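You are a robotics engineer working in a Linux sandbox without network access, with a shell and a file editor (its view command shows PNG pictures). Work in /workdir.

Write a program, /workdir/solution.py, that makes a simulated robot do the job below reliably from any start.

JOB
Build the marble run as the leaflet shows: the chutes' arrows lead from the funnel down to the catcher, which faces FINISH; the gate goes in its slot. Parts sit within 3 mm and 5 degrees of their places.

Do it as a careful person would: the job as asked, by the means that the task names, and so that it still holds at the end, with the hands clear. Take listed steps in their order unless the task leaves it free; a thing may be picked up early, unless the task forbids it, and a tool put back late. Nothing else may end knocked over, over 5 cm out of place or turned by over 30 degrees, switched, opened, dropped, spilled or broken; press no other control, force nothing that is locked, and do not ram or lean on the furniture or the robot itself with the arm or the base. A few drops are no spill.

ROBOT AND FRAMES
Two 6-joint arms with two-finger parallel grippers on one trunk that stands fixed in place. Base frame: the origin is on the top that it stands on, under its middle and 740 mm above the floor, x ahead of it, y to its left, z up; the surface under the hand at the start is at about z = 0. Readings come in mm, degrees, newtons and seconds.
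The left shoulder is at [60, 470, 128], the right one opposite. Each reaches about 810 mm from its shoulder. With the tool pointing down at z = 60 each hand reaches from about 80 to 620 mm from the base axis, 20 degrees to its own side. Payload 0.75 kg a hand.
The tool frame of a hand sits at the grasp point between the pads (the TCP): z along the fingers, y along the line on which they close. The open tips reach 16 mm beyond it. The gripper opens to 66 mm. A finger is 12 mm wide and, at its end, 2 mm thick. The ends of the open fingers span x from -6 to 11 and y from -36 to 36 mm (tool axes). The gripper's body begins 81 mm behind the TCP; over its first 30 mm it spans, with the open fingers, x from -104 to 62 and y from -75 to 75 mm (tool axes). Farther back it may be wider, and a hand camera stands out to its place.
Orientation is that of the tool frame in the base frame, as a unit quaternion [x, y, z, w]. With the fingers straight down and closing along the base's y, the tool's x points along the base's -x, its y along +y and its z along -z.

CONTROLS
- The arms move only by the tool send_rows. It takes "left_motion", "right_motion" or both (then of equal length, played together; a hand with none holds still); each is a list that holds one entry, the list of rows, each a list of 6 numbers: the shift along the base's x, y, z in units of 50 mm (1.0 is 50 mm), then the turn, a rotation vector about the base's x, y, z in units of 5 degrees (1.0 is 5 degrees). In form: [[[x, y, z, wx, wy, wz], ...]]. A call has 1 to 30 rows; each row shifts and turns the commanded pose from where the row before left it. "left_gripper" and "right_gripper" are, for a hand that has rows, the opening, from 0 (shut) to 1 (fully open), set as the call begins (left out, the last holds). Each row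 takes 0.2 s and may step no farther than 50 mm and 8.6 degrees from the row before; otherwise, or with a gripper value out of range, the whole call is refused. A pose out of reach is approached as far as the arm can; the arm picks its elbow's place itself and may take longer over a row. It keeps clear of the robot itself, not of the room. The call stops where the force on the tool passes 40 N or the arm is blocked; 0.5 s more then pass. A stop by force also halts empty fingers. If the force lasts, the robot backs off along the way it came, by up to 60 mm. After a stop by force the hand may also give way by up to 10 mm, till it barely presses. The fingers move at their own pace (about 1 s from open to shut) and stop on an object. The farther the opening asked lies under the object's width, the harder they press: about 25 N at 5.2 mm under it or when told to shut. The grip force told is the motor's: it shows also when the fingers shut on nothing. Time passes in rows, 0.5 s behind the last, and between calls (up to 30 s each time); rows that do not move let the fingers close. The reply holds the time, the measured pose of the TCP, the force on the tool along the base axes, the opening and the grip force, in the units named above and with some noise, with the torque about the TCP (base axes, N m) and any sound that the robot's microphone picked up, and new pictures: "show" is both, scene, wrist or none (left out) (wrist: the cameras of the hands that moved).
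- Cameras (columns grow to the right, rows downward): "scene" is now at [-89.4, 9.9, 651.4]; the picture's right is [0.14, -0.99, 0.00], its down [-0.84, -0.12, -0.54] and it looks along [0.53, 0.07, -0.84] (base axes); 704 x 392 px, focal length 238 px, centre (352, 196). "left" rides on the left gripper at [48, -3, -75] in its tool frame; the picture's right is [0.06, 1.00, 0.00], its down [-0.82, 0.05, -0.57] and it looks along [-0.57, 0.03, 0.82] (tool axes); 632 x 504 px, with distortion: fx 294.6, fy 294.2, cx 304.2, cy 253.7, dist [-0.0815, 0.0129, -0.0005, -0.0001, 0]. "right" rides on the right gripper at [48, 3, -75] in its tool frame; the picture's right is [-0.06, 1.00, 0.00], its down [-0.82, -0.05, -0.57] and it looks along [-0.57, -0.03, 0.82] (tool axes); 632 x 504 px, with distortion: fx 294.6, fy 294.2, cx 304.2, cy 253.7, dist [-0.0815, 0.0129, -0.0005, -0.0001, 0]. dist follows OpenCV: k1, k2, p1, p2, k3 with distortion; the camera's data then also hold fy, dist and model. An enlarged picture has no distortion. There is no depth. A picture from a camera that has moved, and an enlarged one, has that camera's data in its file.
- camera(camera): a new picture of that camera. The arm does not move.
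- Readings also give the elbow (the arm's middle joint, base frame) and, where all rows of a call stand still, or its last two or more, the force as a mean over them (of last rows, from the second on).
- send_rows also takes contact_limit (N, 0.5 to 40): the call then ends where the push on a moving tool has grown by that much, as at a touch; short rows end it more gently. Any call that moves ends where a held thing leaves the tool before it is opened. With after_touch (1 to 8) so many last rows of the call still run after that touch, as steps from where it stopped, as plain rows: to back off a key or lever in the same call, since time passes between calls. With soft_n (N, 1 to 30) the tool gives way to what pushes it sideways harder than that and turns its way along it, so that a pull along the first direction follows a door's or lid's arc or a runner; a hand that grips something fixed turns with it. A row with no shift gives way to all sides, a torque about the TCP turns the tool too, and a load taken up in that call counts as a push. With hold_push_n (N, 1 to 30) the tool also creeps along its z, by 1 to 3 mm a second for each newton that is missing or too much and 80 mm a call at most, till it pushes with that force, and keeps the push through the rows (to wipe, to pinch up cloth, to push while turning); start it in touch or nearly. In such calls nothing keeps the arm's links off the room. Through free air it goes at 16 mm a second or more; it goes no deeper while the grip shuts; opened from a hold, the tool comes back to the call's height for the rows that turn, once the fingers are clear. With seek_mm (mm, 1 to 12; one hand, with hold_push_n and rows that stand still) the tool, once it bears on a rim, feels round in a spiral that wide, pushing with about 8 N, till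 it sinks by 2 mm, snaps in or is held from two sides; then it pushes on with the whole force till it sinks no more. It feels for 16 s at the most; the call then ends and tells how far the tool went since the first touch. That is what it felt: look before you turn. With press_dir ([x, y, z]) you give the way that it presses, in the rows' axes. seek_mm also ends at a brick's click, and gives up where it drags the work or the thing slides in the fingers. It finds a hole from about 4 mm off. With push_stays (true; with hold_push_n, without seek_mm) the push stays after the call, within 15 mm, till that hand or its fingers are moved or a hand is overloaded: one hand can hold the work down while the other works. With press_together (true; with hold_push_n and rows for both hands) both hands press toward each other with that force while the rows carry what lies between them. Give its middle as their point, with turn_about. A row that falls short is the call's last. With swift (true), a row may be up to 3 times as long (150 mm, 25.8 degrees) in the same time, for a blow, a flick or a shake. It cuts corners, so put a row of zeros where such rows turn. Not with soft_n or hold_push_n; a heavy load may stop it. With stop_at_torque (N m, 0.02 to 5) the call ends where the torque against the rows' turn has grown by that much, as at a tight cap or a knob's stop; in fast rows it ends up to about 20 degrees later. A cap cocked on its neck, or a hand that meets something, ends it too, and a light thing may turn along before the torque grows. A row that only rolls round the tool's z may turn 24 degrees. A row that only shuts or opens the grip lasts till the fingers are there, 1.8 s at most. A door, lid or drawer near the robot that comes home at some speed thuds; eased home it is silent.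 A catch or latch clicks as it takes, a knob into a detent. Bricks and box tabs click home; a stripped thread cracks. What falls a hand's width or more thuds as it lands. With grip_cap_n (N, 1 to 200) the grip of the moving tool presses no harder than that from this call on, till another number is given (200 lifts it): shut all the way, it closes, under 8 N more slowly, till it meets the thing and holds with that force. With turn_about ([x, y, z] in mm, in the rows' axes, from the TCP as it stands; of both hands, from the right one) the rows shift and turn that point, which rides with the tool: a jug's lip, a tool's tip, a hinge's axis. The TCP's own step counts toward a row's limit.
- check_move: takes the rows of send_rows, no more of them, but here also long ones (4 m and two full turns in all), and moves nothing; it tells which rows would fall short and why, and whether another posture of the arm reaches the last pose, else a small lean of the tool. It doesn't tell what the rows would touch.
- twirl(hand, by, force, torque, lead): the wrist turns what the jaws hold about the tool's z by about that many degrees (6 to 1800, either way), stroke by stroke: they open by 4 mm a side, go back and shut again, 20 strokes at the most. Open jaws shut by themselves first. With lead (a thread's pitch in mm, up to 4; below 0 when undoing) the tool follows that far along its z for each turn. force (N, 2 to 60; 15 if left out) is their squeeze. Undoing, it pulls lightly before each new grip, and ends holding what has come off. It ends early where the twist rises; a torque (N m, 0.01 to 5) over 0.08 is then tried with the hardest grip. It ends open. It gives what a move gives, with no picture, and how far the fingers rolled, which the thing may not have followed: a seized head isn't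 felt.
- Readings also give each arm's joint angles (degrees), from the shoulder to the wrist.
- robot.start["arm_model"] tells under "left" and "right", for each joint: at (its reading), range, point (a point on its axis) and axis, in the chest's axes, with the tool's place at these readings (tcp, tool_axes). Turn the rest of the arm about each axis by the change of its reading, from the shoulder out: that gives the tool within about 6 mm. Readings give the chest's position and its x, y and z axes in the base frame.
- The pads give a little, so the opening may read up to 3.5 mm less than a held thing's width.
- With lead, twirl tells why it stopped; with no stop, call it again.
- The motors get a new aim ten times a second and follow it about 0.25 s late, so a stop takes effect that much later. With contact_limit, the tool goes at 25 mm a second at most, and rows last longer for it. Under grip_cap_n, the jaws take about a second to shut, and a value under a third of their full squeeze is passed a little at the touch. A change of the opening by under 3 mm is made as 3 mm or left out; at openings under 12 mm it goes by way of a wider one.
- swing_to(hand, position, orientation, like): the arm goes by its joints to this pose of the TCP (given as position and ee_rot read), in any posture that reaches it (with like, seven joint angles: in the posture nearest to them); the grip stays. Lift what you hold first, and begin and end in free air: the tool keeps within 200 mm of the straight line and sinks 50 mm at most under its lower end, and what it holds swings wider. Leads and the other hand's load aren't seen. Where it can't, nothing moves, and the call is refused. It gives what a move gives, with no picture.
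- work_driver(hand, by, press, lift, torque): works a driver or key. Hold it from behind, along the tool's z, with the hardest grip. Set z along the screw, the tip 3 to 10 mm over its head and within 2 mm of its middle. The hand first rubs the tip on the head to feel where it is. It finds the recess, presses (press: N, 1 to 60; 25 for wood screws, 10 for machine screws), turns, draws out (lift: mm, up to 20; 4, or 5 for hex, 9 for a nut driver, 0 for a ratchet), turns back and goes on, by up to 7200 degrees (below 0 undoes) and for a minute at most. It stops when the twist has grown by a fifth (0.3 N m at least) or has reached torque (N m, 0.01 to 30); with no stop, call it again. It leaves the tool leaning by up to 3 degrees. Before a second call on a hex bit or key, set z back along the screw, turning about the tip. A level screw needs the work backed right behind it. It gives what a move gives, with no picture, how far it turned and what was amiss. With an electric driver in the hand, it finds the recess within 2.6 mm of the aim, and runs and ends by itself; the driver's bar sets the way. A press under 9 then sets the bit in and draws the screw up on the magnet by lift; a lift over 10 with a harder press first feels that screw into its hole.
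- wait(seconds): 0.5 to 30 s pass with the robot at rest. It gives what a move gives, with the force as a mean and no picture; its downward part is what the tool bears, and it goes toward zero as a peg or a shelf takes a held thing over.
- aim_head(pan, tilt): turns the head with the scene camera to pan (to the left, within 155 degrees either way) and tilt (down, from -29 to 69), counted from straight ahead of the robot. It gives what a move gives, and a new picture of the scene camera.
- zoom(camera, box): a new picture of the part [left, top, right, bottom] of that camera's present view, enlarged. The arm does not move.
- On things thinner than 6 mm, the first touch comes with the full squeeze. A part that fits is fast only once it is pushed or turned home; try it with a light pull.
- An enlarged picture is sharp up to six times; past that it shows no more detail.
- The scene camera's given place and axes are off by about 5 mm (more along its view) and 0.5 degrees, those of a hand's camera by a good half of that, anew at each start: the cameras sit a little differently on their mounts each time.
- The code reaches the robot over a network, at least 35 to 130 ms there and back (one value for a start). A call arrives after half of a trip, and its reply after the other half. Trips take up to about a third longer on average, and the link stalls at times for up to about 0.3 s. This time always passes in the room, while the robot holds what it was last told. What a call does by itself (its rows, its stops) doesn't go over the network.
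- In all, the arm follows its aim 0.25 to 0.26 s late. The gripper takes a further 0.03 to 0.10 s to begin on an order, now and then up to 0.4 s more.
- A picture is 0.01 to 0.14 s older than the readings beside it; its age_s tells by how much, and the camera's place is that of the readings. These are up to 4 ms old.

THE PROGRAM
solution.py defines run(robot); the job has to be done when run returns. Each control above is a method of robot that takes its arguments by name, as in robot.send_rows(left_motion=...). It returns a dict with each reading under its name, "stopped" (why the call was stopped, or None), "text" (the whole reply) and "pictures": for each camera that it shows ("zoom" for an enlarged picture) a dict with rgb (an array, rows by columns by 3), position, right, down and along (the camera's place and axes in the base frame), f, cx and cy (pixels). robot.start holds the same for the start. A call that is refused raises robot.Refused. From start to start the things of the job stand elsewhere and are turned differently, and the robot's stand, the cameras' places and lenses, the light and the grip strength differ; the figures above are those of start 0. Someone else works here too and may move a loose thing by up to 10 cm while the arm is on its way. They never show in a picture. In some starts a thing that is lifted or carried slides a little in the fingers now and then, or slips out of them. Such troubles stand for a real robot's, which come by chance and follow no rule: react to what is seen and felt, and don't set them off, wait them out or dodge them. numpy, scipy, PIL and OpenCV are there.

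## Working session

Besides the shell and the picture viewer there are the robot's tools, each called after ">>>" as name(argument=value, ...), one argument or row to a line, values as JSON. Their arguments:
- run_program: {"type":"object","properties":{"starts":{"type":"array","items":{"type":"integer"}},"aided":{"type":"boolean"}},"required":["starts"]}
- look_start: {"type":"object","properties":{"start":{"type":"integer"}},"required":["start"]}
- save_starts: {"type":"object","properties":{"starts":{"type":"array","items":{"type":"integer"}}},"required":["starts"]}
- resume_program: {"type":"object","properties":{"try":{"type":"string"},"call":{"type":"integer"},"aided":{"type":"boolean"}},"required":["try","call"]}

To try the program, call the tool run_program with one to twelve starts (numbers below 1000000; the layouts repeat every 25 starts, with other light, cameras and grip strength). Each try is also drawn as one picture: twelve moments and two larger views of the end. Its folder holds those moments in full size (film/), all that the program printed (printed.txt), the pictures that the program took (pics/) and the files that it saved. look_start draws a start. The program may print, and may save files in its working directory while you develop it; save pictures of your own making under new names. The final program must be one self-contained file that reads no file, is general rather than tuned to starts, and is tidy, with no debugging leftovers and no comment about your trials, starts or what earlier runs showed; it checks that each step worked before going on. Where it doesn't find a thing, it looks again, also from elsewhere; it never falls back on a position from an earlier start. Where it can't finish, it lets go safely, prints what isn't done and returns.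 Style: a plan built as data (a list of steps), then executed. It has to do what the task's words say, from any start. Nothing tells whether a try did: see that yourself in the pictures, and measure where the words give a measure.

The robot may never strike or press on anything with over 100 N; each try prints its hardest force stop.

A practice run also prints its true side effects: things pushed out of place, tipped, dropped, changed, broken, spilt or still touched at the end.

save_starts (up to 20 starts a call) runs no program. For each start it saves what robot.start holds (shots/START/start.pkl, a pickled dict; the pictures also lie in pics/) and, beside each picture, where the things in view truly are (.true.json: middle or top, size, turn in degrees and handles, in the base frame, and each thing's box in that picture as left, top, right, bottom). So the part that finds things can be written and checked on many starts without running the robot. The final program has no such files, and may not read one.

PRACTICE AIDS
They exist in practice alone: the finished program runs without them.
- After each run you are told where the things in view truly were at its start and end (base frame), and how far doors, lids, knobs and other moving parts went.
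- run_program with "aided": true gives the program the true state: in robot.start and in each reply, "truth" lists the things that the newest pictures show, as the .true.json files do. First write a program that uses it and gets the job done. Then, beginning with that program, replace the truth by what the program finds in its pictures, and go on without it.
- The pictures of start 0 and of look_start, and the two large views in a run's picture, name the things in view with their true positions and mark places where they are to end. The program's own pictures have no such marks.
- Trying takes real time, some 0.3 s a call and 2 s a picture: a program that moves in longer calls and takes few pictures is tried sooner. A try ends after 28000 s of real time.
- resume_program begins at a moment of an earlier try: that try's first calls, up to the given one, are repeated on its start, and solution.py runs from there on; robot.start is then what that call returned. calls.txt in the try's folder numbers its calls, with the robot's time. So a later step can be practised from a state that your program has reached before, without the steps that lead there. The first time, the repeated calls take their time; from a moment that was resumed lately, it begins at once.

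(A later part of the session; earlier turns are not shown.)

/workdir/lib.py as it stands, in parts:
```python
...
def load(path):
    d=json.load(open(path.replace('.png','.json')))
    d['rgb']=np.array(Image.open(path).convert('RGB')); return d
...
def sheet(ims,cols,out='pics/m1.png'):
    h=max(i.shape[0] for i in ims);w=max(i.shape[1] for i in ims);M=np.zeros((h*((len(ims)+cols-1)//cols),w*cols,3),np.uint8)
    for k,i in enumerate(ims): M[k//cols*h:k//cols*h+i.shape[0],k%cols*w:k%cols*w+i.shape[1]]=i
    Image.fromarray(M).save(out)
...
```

View /workdir/pics/m1.png

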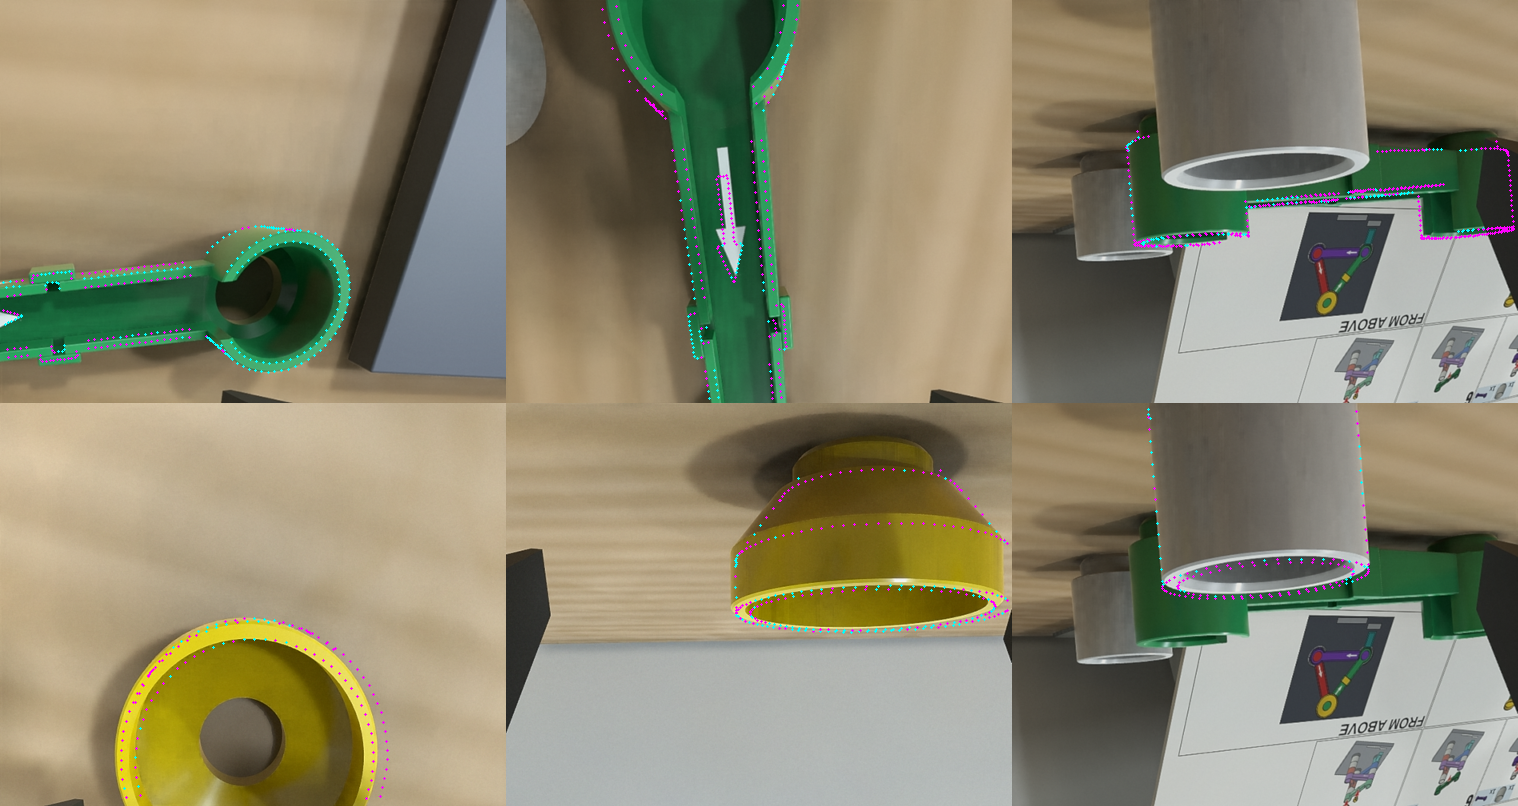

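```bash
cd /workdir && ls -la . src && cat src/a_geom.py
```

```text
.:
total 248
drwxr-xr-x  7 agent agent   4096 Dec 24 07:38 .
drwxr-xr-x 22 root  root    4096 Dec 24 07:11 ..
-rw-r--r--  1 agent agent   2461 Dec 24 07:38 cal.pkl
-rw-r--r--  1 agent agent 124957 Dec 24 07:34 calobs.pkl
-rw-r--r--  1 agent agent    579 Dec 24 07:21 dev.py
-rw-r--r--  1 agent agent   3282 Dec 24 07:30 exp1.py
-rw-r--r--  1 agent agent   2463 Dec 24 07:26 geo.py
-rw-r--r--  1 agent agent   3486 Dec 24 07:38 geo2.py
-rw-r--r--  1 agent agent   1150 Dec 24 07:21 kin.py
-rw-r--r--  1 agent agent   1528 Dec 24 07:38 lib.py
-rw-r--r--  1 agent agent    521 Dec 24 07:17 mont.py
drwxr-xr-x  2 agent agent   4096 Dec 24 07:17 pics
drwxr-xr-x 13 agent agent   4096 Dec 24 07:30 runs
drwxr-xr-x 27 agent agent   4096 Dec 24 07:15 shots
-rw-r--r--  1 agent agent   6346 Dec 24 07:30 solution.py
drwxr-xr-x  2 agent agent   4096 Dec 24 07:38 src
drwxr-xr-x  3 agent agent   4096 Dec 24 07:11 start0
-rw-r--r--  1 agent agent    969 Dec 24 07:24 t1.py
-rw-r--r--  1 agent agent    450 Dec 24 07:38 t10.py
-rw-r--r--  1 agent agent    708 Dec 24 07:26 t2.py
-rw-r--r--  1 agent agent   1239 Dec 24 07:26 t3.py
-rw-r--r--  1 agent agent   2045 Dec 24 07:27 t4.py
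-rw-r--r--  1 agent agent   1001 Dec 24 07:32 t5.py
-rw-r--r--  1 agent agent   1823 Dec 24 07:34 t6.py
-rw-r--r--  1 agent agent   1495 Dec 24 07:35 t7.py
-rw-r--r--  1 agent agent   3146 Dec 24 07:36 t8.py
-rw-r--r--  1 agent agent    756 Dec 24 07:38 t9.py
-rw-r--r--  1 agent agent    645 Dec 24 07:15 tab.py
-rw-r--r--  1 agent agent   7803 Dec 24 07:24 vis0.py

src:
total 32
drwxr-xr-x 2 agent agent 4096 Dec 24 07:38 .
drwxr-xr-x 7 agent agent 4096 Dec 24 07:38 ..
-rw-r--r-- 1 agent agent 3064 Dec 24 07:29 a_geom.py
-rw-r--r-- 1 agent agent 5444 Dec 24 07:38 b_shape0.py
-rw-r--r-- 1 agent agent 9364 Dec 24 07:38 c_vision.py
import itertools
from dataclasses import dataclass, field

import cv2
import numpy as np
from scipy.optimize import least_squares
from scipy.spatial import ConvexHull
from scipy.spatial.transform import Rotation

# ---------------------------------------------------------------- poses (4 x 4 matrices, mm and degrees)

UP = np.array([0.0, 0.0, 1.0])


def rot(axis, deg):
    c, s = np.cos(np.radians(deg)), np.sin(np.radians(deg))
    i, j = {"x": (1, 2), "y": (2, 0), "z": (0, 1)}[axis]
    R = np.eye(3)
    R[i, i], R[i, j], R[j, i], R[j, j] = c, -s, s, c
    return R


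def pose(p=(0, 0, 0), R=np.eye(3)):
    T = np.eye(4)
    T[:3, :3], T[:3, 3] = R, p
    return T


def inv(T):
    return pose(-T[:3, :3].T @ T[:3, 3], T[:3, :3].T)


def moved(T, P):
    return np.asarray(P, float) @ T[:3, :3].T + T[:3, 3]


def twist(v):
    return pose(v[:3], Rotation.from_rotvec(np.radians(v[3:])).as_matrix())


def untwist(T):
    return np.r_[T[:3, 3], np.degrees(Rotation.from_matrix(T[:3, :3]).as_rotvec())]


def shifted(T, d):
    return pose(T[:3, 3] + d, T[:3, :3])


def difference(A, B):
    """Shift and turn, in the outer frame, that take pose B to pose A."""
    return untwist(pose(A[:3, 3] - B[:3, 3], A[:3, :3] @ B[:3, :3].T))


def stepped(T, d):
    return pose(T[:3, 3] + d[:3], twist(d)[:3, :3] @ T[:3, :3])


def heading(v):
    return np.degrees(np.arctan2(v[1], v[0]))


def angle(a, b):
    return np.degrees(np.arccos(np.clip(a @ b / np.linalg.norm(a) / np.linalg.norm(b), -1, 1)))


def pointing(p, yaw, lean=0.0):
    """Tool pose with the fingers down, swung by lean towards yaw; the camera is on the side away from yaw."""
    return pose(p, rot("z", yaw) @ rot("y", 180 - lean))


# ---------------------------------------------------------------- arm kinematics

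UPPER_ARM, FOREARM, HAND, KINK = 305.94, 300.0, 200.0, 11.31
JOINT_LOW = np.array([-170.0, -100, 6, -170, 12, -171])
JOINT_HIGH = np.array([170.0, 66, 174, 170, 122, 171])


def chain(shoulder, q):
    """Elbow, wrist and tool pose at joint angles q."""
    waist = rot("z", q[0])
    elbow = shoulder + waist @ rot("y", q[1] + KINK)[:, 2] * UPPER_ARM
    fore = waist @ rot("y", q[1] + q[2])
    wrist = elbow + fore[:, 2] * FOREARM
    R = fore @ rot("z", q[3]) @ rot("y", q[4]) @ rot("z", q[5])
    return elbow, wrist, pose(wrist + R[:, 2] * HAND, R)


def solve_joints(shoulder, T):
    """Joint angles (elbow up, wrist bent down) for tool pose T, or None where the arm is too short."""
    w = T[:3, 3] - T[:3, 2] * HAND - shoulder
    d = np.linalg.norm(w)
    if not 40 < d < UPPER_ARM + FOREARM - 0.5:
        return None
    at_shoulder = np.degrees(np.arccos((UPPER_ARM**2 + d * d - FOREARM**2) / (2 * UPPER_ARM * d)))
    at_elbow = np.degrees(np.arccos((UPPER_ARM**2 + FOREARM**2 - d * d) / (2 * UPPER_ARM * FOREARM)))
    q = [heading(w), angle(w, UP) - at_shoulder - KINK, 180 - at_elbow + KINK]
    M = (rot("z", q[0]) @ rot("y", q[1] + q[2])).T @ T[:3, :3]
    return np.array(q + [heading(M[:, 2]), angle(M[:, 2], UP), heading((-M[2, 0], M[2, 1]))])
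```

```bash
cd /workdir && cat src/b_shape0.py src/c_vision.py
```

```text
# ---------------------------------------------------------------- shapes

class Shape:
    """A rigid thing: points along its sharp edges, its round walls, and convex pieces that make up its bulk."""

    def __init__(self):
        self.edges, self.walls, self.pieces = np.zeros((0, 6)), [], []

    @staticmethod
    def along(a, b, step=2.03):
        a, b = np.array(a, float), np.array(b, float)
        n = max(2, int(np.linalg.norm(b - a) / step))
        return np.c_[a + np.outer((np.arange(n) + 0.5) / n, b - a), np.tile((b - a) / np.linalg.norm(b - a), (n, 1))]

    def line(self, *corners, step=2.03):
        self.edges = np.vstack([self.edges] + [self.along(a, b, step) for a, b in zip(corners, corners[1:])])

    def ring(self, centre, radius, first=0, last=360):
        a = np.radians(np.linspace(first, last, int((last - first) * radius / 115), endpoint=False))
        out = np.c_[np.cos(a), np.sin(a), 0 * a]
        self.edges = np.vstack([self.edges, np.c_[centre + radius * out, np.cross(UP, out)]])

    def piece(self, corners):
        V = np.array(corners, float)
        planes = np.unique(np.round(ConvexHull(V).equations, 4), axis=0)
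        self.pieces.append((planes, V, V.mean(0), np.linalg.norm(V - V.mean(0), axis=1).max()))

    def box(self, low, high):
        self.piece(list(itertools.product(*zip(low, high))))

    def round(self, xy, z0, r0, z1, r1, wall=True):
        a = np.arange(24) * np.pi / 12
        out = np.c_[np.cos(a), np.sin(a), 0 * a]
        self.piece(np.vstack([(*xy, z0) + r0 * out, (*xy, z1) + r1 * out]))
        if wall:
            self.walls.append((np.array([*xy, z0]), r0, np.array([*xy, z1]), r1))

    def include(self, other, T):
        self.edges = np.vstack([self.edges, np.c_[moved(T, other.edges[:, :3]), other.edges[:, 3:] @ T[:3, :3].T]])
        self.walls += [(moved(T, a), ra, moved(T, b), rb) for a, ra, b, rb in other.walls]
        for planes, V, centre, radius in other.pieces:
            self.pieces.append((planes @ inv(T), moved(T, V), moved(T, centre), radius))

    def all_edges(self, eye):
        edges = [self.edges]
        for a, ra, b, rb in self.walls:
            length = np.linalg.norm(b - a)
            axis = (b - a) / length
            height = (eye - a) @ axis
            out = eye - a - height * axis
            cosine = (ra + (rb - ra) * height / length) / (np.linalg.norm(out) + 1e-9)
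            if abs(cosine) < 0.98:
                out /= np.linalg.norm(out)
                for side in (-1, 1):
                    u = cosine * out + side * np.sqrt(1 - cosine**2) * np.cross(axis, out)
                    edges.append(self.along(a + ra * u, b + rb * u))
        return np.vstack(edges)

    def visible_edges(self, eye):
        edges = self.all_edges(eye)
        edges = edges[~self.hides(edges[:, :3], eye, -0.25)]
        return edges[:, :3], edges[:, 3:]

    def hides(self, P, eye, margin):
        """Which of the points P have a piece, grown by margin, between them and the eye."""
        hidden, ray = np.zeros(len(P), bool), eye - P
        for planes, _, centre, radius in self.pieces:
            t = np.clip(((centre - P) * ray).sum(1) / (ray * ray).sum(1), 0, 1)
            near = np.flatnonzero(~hidden & (np.linalg.norm(P + t[:, None] * ray - centre, axis=1) < radius + 1))
            if len(near):
                slope = ray[near] @ planes[:, :3].T + 1e-12
                t = (margin - P[near] @ planes[:, :3].T - planes[:, 3]) / slope
                enter, leave = np.where(slope < 0, t, 0).max(1), np.where(slope > 0, t, 1).min(1)
                hidden[near] = np.maximum(enter, 0) < np.minimum(leave, 1)
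        return hidden

    def clearance(self, balls, limit=40.0):
        """The least gap between the pieces and the balls (x, y, z, radius), up to limit."""
        least = limit
        for planes, _, centre, radius in self.pieces:
            near = balls[np.linalg.norm(balls[:, :3] - centre, axis=1) - balls[:, 3] < radius + limit]
            if len(near):
                least = min(least, ((near[:, :3] @ planes[:, :3].T + planes[:, 3]).max(1) - near[:, 3]).min())
        return least

    def corners(self):
        return np.vstack([V for _, V, _, _ in self.pieces])


SOCKETS = {"A": (-29.6, 65.0), "B": (-29.6, -65.0), "C": (83.0, 0.0)}
PLATE, SOCKET_TOP = 21.3, 31.0


def make_board():
    s, w = Shape(), 114.6
    s.box((-w, -w, 0), (w, w, PLATE))
    s.line(*[(x * w, y * w, PLATE) for x, y in ((-1, -1), (1, -1), (1, 1), (-1, 1), (-1, -1))], step=3)
    for xy in SOCKETS.values():
        s.round(xy, PLATE, 22, SOCKET_TOP, 19, wall=False)
        for z, radius in ((PLATE, 22), (SOCKET_TOP, 19), (SOCKET_TOP, 16.3)):
            s.ring((*xy, z), radius)
    return s


def make_fingers(gap):
    """The fingers as the hand's camera sees them, in the tool frame."""
    s = Shape()
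    for side in (-1, 1):
        def at(x, out, z):
            return x, side * (gap / 2 + out), z

        s.line(at(-1.05, 0, 15.3), at(-24.2, 6.5, -48), step=1.5)
        s.line(at(0, 0, 16.3), at(8, 0, 16.3), step=0.7)
        s.line(at(9, 2.9, 15.3), at(16.5, 19.1, -22), step=1.5)
        s.piece([at(-0.7, 0, 16.3), at(8.8, 0, 16.3), at(8.8, 2.4, 16.3), at(-28, 7.8, -60), at(22, 7, -60),
                 at(23, 35, -58), at(-28, 35, -60)])
        s.piece([at(x, out, z) for x, z in ((33, -50), (30, -43), (23, -38), (0, -80), (33, -80)) for out in (6, 28)])
    return s


# ---------------------------------------------------------------- pictures and model fitting

HUES = {"red": (350, 17), "yellow": (42, 64), "green": (115, 160), "teal": (162, 198), "blue": (212, 248),
        "purple": (252, 295)}
WOOD = np.array([200.0, 166.0, 122.0])


class View:
    """A picture with its camera; T is the camera's pose in the world."""

    def __init__(self, picture, gain=np.ones(3)):
        self.rgb, self.gain = np.asarray(picture["rgb"]), gain
        self.size = np.array(self.rgb.shape[1::-1])
        u, _, vt = np.linalg.svd(np.array([picture[k] for k in ("right", "down", "along")]).T)
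        self.told = self.T = pose(picture["position"], u @ vt)
        self.f = np.array([picture["f"], picture.get("fy", picture["f"])])
        self.centre = np.array([picture["cx"], picture["cy"]]) - 0.5
        self.dist = np.array(picture.get("dist", np.zeros(5)), float)
        self.image = cv2.GaussianBlur(16 * np.sqrt(self.rgb.astype(np.float32) + 8), (0, 0), 0.7)
        self.blockers = []
        self.cache = {}

    def pixels(self, P):
        x, y, z = moved(inv(self.T), P).T
        x, y = x / np.maximum(z, 1), y / np.maximum(z, 1)
        k1, k2, p1, p2, k3 = self.dist
        r = np.minimum(x * x + y * y, 3)
        g = 1 + r * (k1 + r * (k2 + r * k3))
        uv = np.c_[x * g + 2 * p1 * x * y + p2 * (r + 2 * x * x), y * g + p1 * (r + 2 * y * y) + 2 * p2 * x * y]
        return np.clip(uv * self.f + self.centre, -9999, 9999)

    def on_level(self, uv, z):
        """Where the rays through pixels uv meet the level z."""
        xy = ((np.reshape(uv, (-1, 1, 2)) - self.centre) / self.f).astype(float)
        rays = np.c_[cv2.undistortPoints(xy, np.eye(3), self.dist)[:, 0], np.ones(len(xy))] @ self.T[:3, :3].T
        return self.T[:3, 3] + rays * (z - self.T[2, 3]) / np.minimum(rays[:, 2:], -1e-3)

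    def scale(self, p):
        """Pixels per mm at point p."""
        return self.f[0] / max(moved(inv(self.T), p)[2], 1)

    def sees(self, P, blockers=()):
        uv = self.pixels(P)
        seen = (uv > 3).all(1) & (uv < self.size - 4).all(1)
        for shape, T in [*self.blockers, *blockers]:
            seen[seen] = ~shape.hides(moved(inv(T), P[seen]), moved(inv(T), self.T[:3, 3]), 1.0)
        return seen

    def mask(self, colour):
        if "hsv" not in self.cache:
            balanced = cv2.GaussianBlur(self.rgb, (0, 0), 0.8) * self.gain
            self.cache["hsv"] = cv2.cvtColor(balanced.astype(np.float32), cv2.COLOR_RGB2HSV).transpose(2, 0, 1)
        hue, saturation, value = self.cache["hsv"]
        if colour == "white":
            return (saturation < 0.2) & (value > 85)
        if colour == "wood":
            return (hue > 17) & (hue < 44) & (saturation > 0.22) & (saturation < 0.66) & (value > 45)
        low, high = HUES[colour]
        least = {"red": 0.55, "yellow": 0.56, "blue": 0.5}.get(colour, 0.35)
        return ((hue - low) % 360 < (high - low) % 360) & (saturation > least) & (value > 25)

    def distance_to(self, colour):
        if colour not in self.cache:
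            self.cache[colour] = cv2.distanceTransform((~self.mask(colour)).astype(np.uint8), cv2.DIST_L2, 3)
        return self.cache[colour]

    def edge_distances(self):
        """For eight directions, each pixel's distance to the nearest edge that runs that way."""
        if "edges" not in self.cache:
            image = cv2.GaussianBlur(self.image, (0, 0), 0.7)
            gx, gy = cv2.Sobel(image, -1, 1, 0), cv2.Sobel(image, -1, 0, 1)
            strongest = (gx * gx + gy * gy).argmax(2)[..., None]
            gx, gy = (np.take_along_axis(g, strongest, 2)[..., 0] for g in (gx, gy))
            edges = cv2.Canny((4 * gx).astype(np.int16), (4 * gy).astype(np.int16), 45, 90, L2gradient=True) > 0
            way = np.arctan2(gy, gx) * 8 / np.pi
            self.cache["edges"] = np.array([
                cv2.distanceTransform((~(edges & (abs((way - k + 4) % 8 - 4) < 1.1))).astype(np.uint8), cv2.DIST_L2, 3)
                for k in range(8)])
        return self.cache["edges"]

    def nearest_edges(self, uv, normals, reach):
        """Offset along the normals to the likeliest edge, and its strength."""
        s = np.arange(-reach - 1, reach + 1.25, 0.5)
        profile = 0
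        for aside in (-1.5, 0, 1.5):
            at = ((uv + aside * normals[:, ::-1] * [1, -1])[:, None] + s[:, None] * normals[:, None]).astype(np.float32)
            profile = profile + cv2.remap(self.image, at[..., 0], at[..., 1], cv2.INTER_CUBIC,
                                          borderMode=cv2.BORDER_REPLICATE) / 3
        slope, s = np.linalg.norm(profile[:, 2:] - profile[:, :-2], axis=2), s[2:-2]
        before, here, after = slope[:, :-2], slope[:, 1:-1], slope[:, 2:]
        merit = np.where((here >= before) & (here > after), np.sqrt(here) * np.exp(-(s / reach) ** 2), 0)
        best = np.arange(len(uv)), merit.argmax(1)
        bend = np.minimum(before[best] - 2 * here[best] + after[best], -1e-6)
        offset = s[best[1]] + np.clip(0.25 * (before[best] - after[best]) / bend, -0.5, 0.5)
        return offset, here[best] * (merit[best] > 0)


@dataclass
class Fit:
    T: np.ndarray
    match: float = 0.0
    count: int = 0
    information: np.ndarray = None


def outline(view, shape, T, blockers=()):
    """The edge points of a shape at pose T that the camera sees, with their directions, in the shape's frame."""
    P, D = shape.visible_edges(moved(inv(T), view.T[:3, 3]))
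    seen = view.sees(moved(T, P), blockers)
    return P[seen], D[seen]


def linearised(view, T, P, D):
    """Pixels and edge normals of the points, and how the pixels change with a small move of the shape."""
    uv = view.pixels(moved(T, P))
    along = view.pixels(moved(T, P + 0.2 * D)) - uv
    normals = along[:, ::-1] * [-1, 1] / (np.linalg.norm(along, axis=1, keepdims=True) + 1e-9)
    steps = [view.pixels(moved(T, P + 0.01 * e)) for e in np.eye(3)]
    steps += [view.pixels(moved(T, P + np.radians(0.01) * np.cross(e, P))) for e in np.eye(3)]
    return uv, normals, (np.stack(steps, 2) - uv[..., None]) / 0.01


def refine(view, shape, T, guess, spread, blockers=(), reaches=(4, 3, 2, 2)):
    """Pull the shape's edges onto the picture's; the pose is held to guess within spread."""
    prior = 1 / np.square(spread)
    for turn, reach in enumerate(reaches):
        if turn % 2 == 0:
            P, D = outline(view, shape, T, blockers)
        if len(P) < 12:
            return Fit(T)
        uv, normals, J = linearised(view, T, P, D)
        J = np.einsum("nij,ni->nj", J, normals)
        offset, strength = view.nearest_edges(uv, normals, reach)
        away, step = untwist(inv(guess) @ T), np.zeros(6)
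        for tolerance in np.geomspace(0.7 * reach, 0.8, 5):
            weight = 0.5 * np.clip((strength - 1.5) / 5, 0, 1) / (1 + ((offset - J @ step) / tolerance) ** 2) ** 2
            information = (J.T * weight) @ J
            step = np.linalg.solve(information + np.diag(prior), (J.T * weight) @ offset - prior * away)
        T = T @ twist(step)
    matched = np.clip(strength - 1.5, 0, 1) * np.exp(-((offset - J @ step) / 1.1) ** 4)
    return Fit(T, matched.mean(), len(P), information)


def likeliest(view, shape, T, spread, blockers=(), colour=None, keep=1, tries=1500):
    """Of many poses within spread of T, those whose outline lies best on edges: [(merit, pose)]."""
    P, D = outline(view, shape, T, blockers)
    if len(P) < 12:
        return []
    chosen = np.linspace(0, len(P) - 1, min(len(P), 140)).astype(int)
    uv, normals, J = linearised(view, T, P[chosen], D[chosen])
    ways = np.round(np.arctan2(normals[:, 1], normals[:, 0]) * 8 / np.pi).astype(int) % 8
    J = J.reshape(-1, 6).T
    rng = np.random.default_rng(0)
    spread = np.array(spread, float)
    tolerance = np.clip(0.35 * np.sqrt(np.mean(np.square(J.T * spread)) * 6), 2.5, 12)
    X = np.vstack([np.zeros(6), rng.normal(size=(tries, 6)) * spread])
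    for shrink in (0.3, 0.15, 0.07, None):
        at = np.clip(np.rint(uv + (X @ J).reshape(len(X), -1, 2)), 0, view.size - 1).astype(int)
        merit = np.maximum(1 - view.edge_distances()[ways, at[..., 1], at[..., 0]] / tolerance, 0)
        if colour:
            merit = (merit + 0.4) / 1.4 * np.maximum(1 - view.distance_to(colour)[at[..., 1], at[..., 0]] / 10, 0.1)
        merit = merit.mean(1) - 0.002 * np.square(X / spread).sum(1)
        order, best = np.argsort(-merit)[:200], []
        while len(order) and len(best) < (8 if shrink else keep):
            best.append(order[0])
            order = order[np.sqrt(np.square((X[order] - X[order[0]]) @ J).mean(1)) > 0.5 * tolerance]
        if shrink:
            X = np.vstack([X[best], np.repeat(X[best], 70, 0) + rng.normal(size=(70 * len(best), 6)) * spread * shrink])
            tolerance = max(0.6 * tolerance, 2.5)
    return [(merit[k], T @ twist(X[k])) for k in best]


def locate(view, shape, guess, spread, blockers=(), colour=None):
    """The best fit of a shape that lies within about spread (in its own frame) of guess."""
    starts = [guess] + [T for _, T in likeliest(view, shape, guess, spread, blockers, colour, keep=3)]
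    fits = [refine(view, shape, T, guess, spread, blockers) for T in starts]
    most = max(max(fit.count for fit in fits), 1)
    return max(fits, key=lambda fit: fit.match * (fit.count / most) ** 0.5)
```

```bash
cd /workdir && cat lib.py geo2.py t10.py exp1.py
```

```text
import json,pickle,glob
from PIL import Image
for f in ('a_geom','b_shape0','c_vision'): exec(open(f'/workdir/src/{f}.py').read())
np.set_printoptions(precision=2,suppress=True,linewidth=200)
def load(path):
    d=json.load(open(path.replace('.png','.json')))
    d['rgb']=np.array(Image.open(path).convert('RGB')); return d
def draw(v,items,k=1,box=None,blockers=(),gamma=1):
    im=cv2.resize((255*(v.rgb/255.)**gamma).astype(np.uint8),None,fx=k,fy=k,interpolation=cv2.INTER_CUBIC).copy()
    for sh,T in items:
        P,D=outline(v,sh,T,blockers)
        if len(P)<1: continue
        uv,n,_=linearised(v,T,P,D);off,m=v.nearest_edges(uv,n,2)
        for p,g in zip(uv,(abs(off)<1.1)&(m>2)): cv2.circle(im,tuple(int(x) for x in np.round((p+.5)*k-.5)),1,(0,255,255) if g else (255,0,255),-1)
    if box is not None: im=im[max(0,int(box[1]*k)):int(box[3]*k),max(0,int(box[0]*k)):int(box[2]*k)]
    return im
def crop(v,sh,T,size=400,**kw):
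    uv=v.pixels(moved(T,sh.corners()));c=(uv.min(0)+uv.max(0))/2;h=(uv.max(0)-uv.min(0)).max()/2*1.1+4;k=size/2/h
    im=draw(v,[(sh,T)],k,**kw);return cv2.getRectSubPix(im,(size,size),tuple(c*k))
def sheet(ims,cols,out='pics/m1.png'):
    h=max(i.shape[0] for i in ims);w=max(i.shape[1] for i in ims);M=np.zeros((h*((len(ims)+cols-1)//cols),w*cols,3),np.uint8)
    for k,i in enumerate(ims): M[k//cols*h:k//cols*h+i.shape[0],k%cols*w:k%cols*w+i.shape[1]]=i
    Image.fromarray(M).save(out)
def toolpose(r,h): return pose(r[h+'_position'],Rotation.from_quat(r[h+'_ee_rot']).as_matrix())
from lib import *
CAL=pickle.load(open('cal.pkl','rb'))
def calview(path,s,side=None):
    v=View(load(path));side=side or ('left' if v.told[1,3]>50 else 'right');sh,X,x=CAL[s,side]
    q=solve_joints(sh,v.told@inv(X));v.T=twist(np.r_[x[12:17],0])@chain(sh,q+x[:6])[2]@X@twist(x[6:12]);return v
def geofit(build,par,free,views,Ts,ranges=(8,6,5,4,3,2,2),psig=2.,spread=(3,3,1.5,.4,.4,2)):
    par=dict(par);T0=list(Ts);Ts=list(Ts);nv=len(views)
    for L in ranges:
        S=build(**par);Sp=[build(**{**par,k:par[k]+1e-4}) for k in free];rows=[]
        for g,(v,T) in enumerate(zip(views,Ts)):
            eye=moved(inv(T),v.T[:3,3]);E=S.all_edges(eye);ok=~S.hides(E[:,:3],eye,-.25)&v.sees(moved(T,E[:,:3]))
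            if ok.sum()<5: continue
            uv,n,J6=linearised(v,T,E[ok,:3],E[ok,3:]);off,m=v.nearest_edges(uv,n,L);J=np.zeros((len(uv),6*nv+len(free)))
            J[:,6*g:6*g+6]=np.einsum('nij,ni->nj',J6,n)
            for i,s2 in enumerate(Sp):
                E2=s2.all_edges(eye)
                if len(E2)==len(E): J[:,6*nv+i]=((v.pixels(moved(T,E2[ok,:3]))-uv)*n).sum(1)/1e-4
            rows.append((J,off,m))
        J,off,m=(np.concatenate([r[i] for r in rows]) for i in range(3))
        w0=.5*np.clip((m-1.5)/5,0,1);dx=np.zeros(J.shape[1]);pr=np.r_[np.tile(1/np.square(spread),nv),[1/psig**2]*len(free)]
        away=np.concatenate([untwist(inv(a)@b) for a,b in zip(T0,Ts)]+[np.zeros(len(free))])
        for c in np.geomspace(.7*L,max(.8,L/4),5):
            w=w0/(1+((off-J@dx)/c)**2)**2;dx=np.linalg.solve((J.T*w)@J+np.diag(pr),(J.T*w)@off-pr*away)
        Ts=[T@twist(dx[6*g:6*g+6]) for g,T in enumerate(Ts)]
        for i,k in enumerate(free): par[k]+=dx[6*nv+i]
    print({k:round(float(par[k]),2) for k in free},'good',[round(float(((abs(o-Jv@dx)<1.2)&(mm>2)).mean()),2) for Jv,o,mm in rows])
    return par,Ts
def column(zb=8,ri=16.3,ro=19,rs=15):
    s=Shape();s.round((0,0),zb,ro,40,ro);s.round((0,0),1.5,rs,zb,rs);s.ring((0,0,40),ro);s.ring((0,0,40),ri);s.ring((0,0,zb),ro);return s
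def funnel(ro=28.5,ri=25.5,z1=21,z0=8,r0=19,rs=15,rh=10):
    s=Shape();s.round((0,0),z1,ro,32,ro);s.round((0,0),z0,r0,z1,ro);s.round((0,0),1.5,rs,z0,rs);s.ring((0,0,32),ro);s.ring((0,0,32),ri);s.ring((0,0,z1),ro);s.ring((0,0,z0),r0);return s
def chute(ri=16.3,zb=8,hw=10.5,hi=8,h0=28,h1=21,b0=13,b1=7,ro=19,sx=0,sw=2,bx=6,bw=13,rs=15,green=True,a0=-37,a1=-21,a2=-11,aw=1.4,ah=3.6,fl=2.5):
    s=Shape()
    for sg in (-1,1):
        x=65*sg;o=0 if sg<0 else 180
        s.round((x,0),zb,ro,40,ro);s.round((x,0),1.5,rs,zb,rs)
        s.ring((x,0,40),ro,o+30,o+333);s.ring((x,0,40),ri,o+34,o+330);s.ring((x,0,zb),ro,o+40,o+323)
    top=lambda x:h0+(h1-h0)*(x+46)/92;bot=lambda x:b0+(b1-b0)*(x+46)/92
    s.piece([(x,y,bot(x)+z) for x in (-49,49) for y in (-hw,hw) for z in (0,fl)])
    for sg in (-1,1):
        s.piece([(x,sg*y,z(x)) for x in (-49,49) for y in (hi,hw) for z in (top,bot)])
        for x0,x1 in (((-44,-9),(9,44)) if green else ((-44,44),)):
            s.line((x0,sg*hw,top(x0)),(x1,sg*hw,top(x1)));s.line((x0,sg*hi,top(x0)),(x1,sg*hi,top(x1)));s.line((x0,sg*hw,bot(x0)),(x1,sg*hw,bot(x1)))
        s.line(*[(x,sg*y,bot(x)+fl+.1) for x,y in ((a0,0),(a0,aw),(a1,aw),(a1,ah),(a2,0))],step=1.13)
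        if green:
            z=top(sx)
            s.line(*[(sx+x,sg*y,top(sx+x)) for x,y in ((-bx,hw),(-bx,bw),(bx,bw),(bx,hw))],step=1.13)
            s.line(*[(sx+x,sg*y,top(sx+x)) for x,y in ((-sw,hi),(-sw,hw),(sw,hw),(sw,hi))],step=1.13)
    return s
from geo2 import *
p=lambda i,k='zoom':f'runs/007_start14/pics/{i:03d}_{k}.png'
ims=[]
vs=[calview(p(i),14) for i in (14,15,16,20,25)];T=pose((387,-142,0),rot('z',98));S=chute()
vs[4].blockers=[(column(),pose((296,-256,0)))]
ims+=[draw(v,[(S,T)],.8) for v in vs[2:]]
vs=[calview(p(i),14) for i in (33,38)];T=pose((402,541,0));ims+=[draw(v,[(funnel(),T)],.8) for v in vs]
ims+=[draw(calview(p(25),14),[(column(),pose((296,-256,0)))],.8)]
sheet(ims,3)
import pickle,time
LOG=[]
class Arm:
    def __init__(s,robot,side):
        s.robot,s.side=robot,side
        s.shoulder=np.array(robot.start['arm_model'][side]['point'][1])+[0,0,128]
        s.read(robot.start);s.cmd=s.T.copy();s.off=np.zeros(6)
        s.band=np.array([[-.25,-1.3,-1.2,-.3,0,-.3],[.25,.4,0.05,.3,.5,.3]])
    def read(s,r):
        s.T=pose(r[s.side+'_position'],Rotation.from_quat(r[s.side+'_ee_rot']).as_matrix());s.q=solve_joints(s.shoulder,s.T)
    def go(s,q,tag='',grip=None,**k):
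        q0=s.q;A,B=s.T,chain(s.shoulder,q)[2];n=1
        while True:
            Ts=[s.cmd]+[chain(s.shoulder,q0+(q-q0)*(i+1)/n+np.where(q>q0,s.band[1],s.band[0]))[2] for i in range(n)]
            D=np.array([difference(b,a) for a,b in zip(Ts,Ts[1:])])
            if np.linalg.norm(D[:,:3],axis=1).max()<45 and np.linalg.norm(D[:,3:],axis=1).max()<8.3: break
            n+=1
        rows=(D/[50,50,50,5,5,5]).tolist()+[[0]*6]*2
        if grip is not None:k[s.side+'_gripper']=grip;rows+=[[0]*6]*4
        t=time.time()
        while len(rows)>30: s.robot.send_rows(**{s.side+'_motion':[rows[:25]]});rows=rows[25:]
        r=s.robot.send_rows(**{s.side+'_motion':[rows]},**k);s.cmd=Ts[-1];s.read(r)
        odd=[x for x in r if 'reach' in x]
        qc=solve_joints(s.shoulder,s.cmd)
        LOG.append(dict(side=s.side,q0=q0,qt=q,qc=qc,q=s.q,r=r,tag=tag,wall=time.time()-t))
        if odd or r['stopped']: print(tag,odd and r[odd[0]],r['stopped'],q);s.cmd=s.T.copy()
        return r
    def to(s,T,**k):
        q=solve_joints(s.shoulder,T)
        if q is None or (q<JOINT_LOW).any() or (q>JOINT_HIGH).any(): print('unreach',T[:3,3]);return None
        return s.go(q,**k)
def run(robot):
    rng=np.random.default_rng(int(robot.start['left_position'][0]))
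    arms={h:Arm(robot,h) for h in ('left','right')}
    park={h:np.array([sg*60,-30,100,0,100,0.]) for h,sg in (('left',1),('right',-1))}
    for h,a in arms.items():
        a.to(shifted(a.T,[0,0,60]));a.go(park[h])
    r=robot.aim_head(pan=0,tilt=58)
    B=np.array([t['centre'] for t in robot.start['truth'] if t['name']=='marble run board'][0]);LOG.append(dict(board=B,start=robot.start,scene=r))
    for h,a in arms.items():
        n=0
        q=park[h].copy();q[0]=heading(B-a.shoulder);a.go(q)
        while n<22:
            az=heading(B-a.shoulder);R=rot('z',az)@rot('y',-rng.uniform(-10,35))@rot('x',rng.uniform(-20,20))@rot('y',180)@rot('z',rng.uniform(-130,130))
            look=R@np.array([-.25,0,.97]);c=B+rng.uniform(-30,30,3)*[1,1,0]-look*rng.uniform(190,300);T=pose(c-R@[48,0,-75],R)
            q=solve_joints(a.shoulder,T)
            if q is None or (q<JOINT_LOW).any() or (q>JOINT_HIGH).any() or q[2]<35 or T[2,3]<130 or T[0,3]>B[0]+10 or T[0,3]<170 or abs(q[5]-a.q[5])>140: continue
            a.go(q,show='wrist',tag='cal');n+=1
        a.to(pointing((300,a.shoulder[1]*.5,300),0,20))
        for g in (.6,.3,0,1): a.go(a.q,grip=g,show='wrist',tag='grip')
        if h=='left':
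            r=robot.aim_head(pan=25,tilt=20)
            for yaw in (0,-70):
                a.to(pointing((330,230,330),yaw+25,0),show='scene',tag='hand');robot.zoom(camera='scene',box=[190,110,510,310])
        q=park[h].copy();q[0]=a.q[0];a.go(q);a.go(park[h])
    pickle.dump(LOG,open('log.pkl','wb'))
```

```bash
cd /workdir && cat > t11.py <<'E'
from geo2 import *
p=lambda i,k='zoom':f'runs/007_start14/pics/{i:03d}_{k}.png'
ims=[load(p(i))['rgb'] for i in (14,16,20,25)]
sheet(ims,2)
ims=[load(p(i))['rgb'] for i in (4,9,42,33)]
sheet(ims,2,'pics/m2.png')
E
python3 t11.py; ls runs/007_start14/pics | grep png | tr '\n' ' '
```

```text
000_left.png 000_right.png 000_scene.png 003_right.png 004_zoom.png 008_right.png 009_zoom.png 012_right.png 014_zoom.png 015_zoom.png 016_zoom.png 019_right.png 020_zoom.png 024_right.png 025_zoom.png 032_left.png 033_zoom.png 036_left.png 038_zoom.png 041_left.png 042_zoom.png 046_left.png 047_zoom.png 051_left.png 052_zoom.png 056_left.png 057_zoom.png 061_scene.png 062_zoom.png 063_zoom.png 064_zoom.png 065_zoom.png 066_zoom.png 
```

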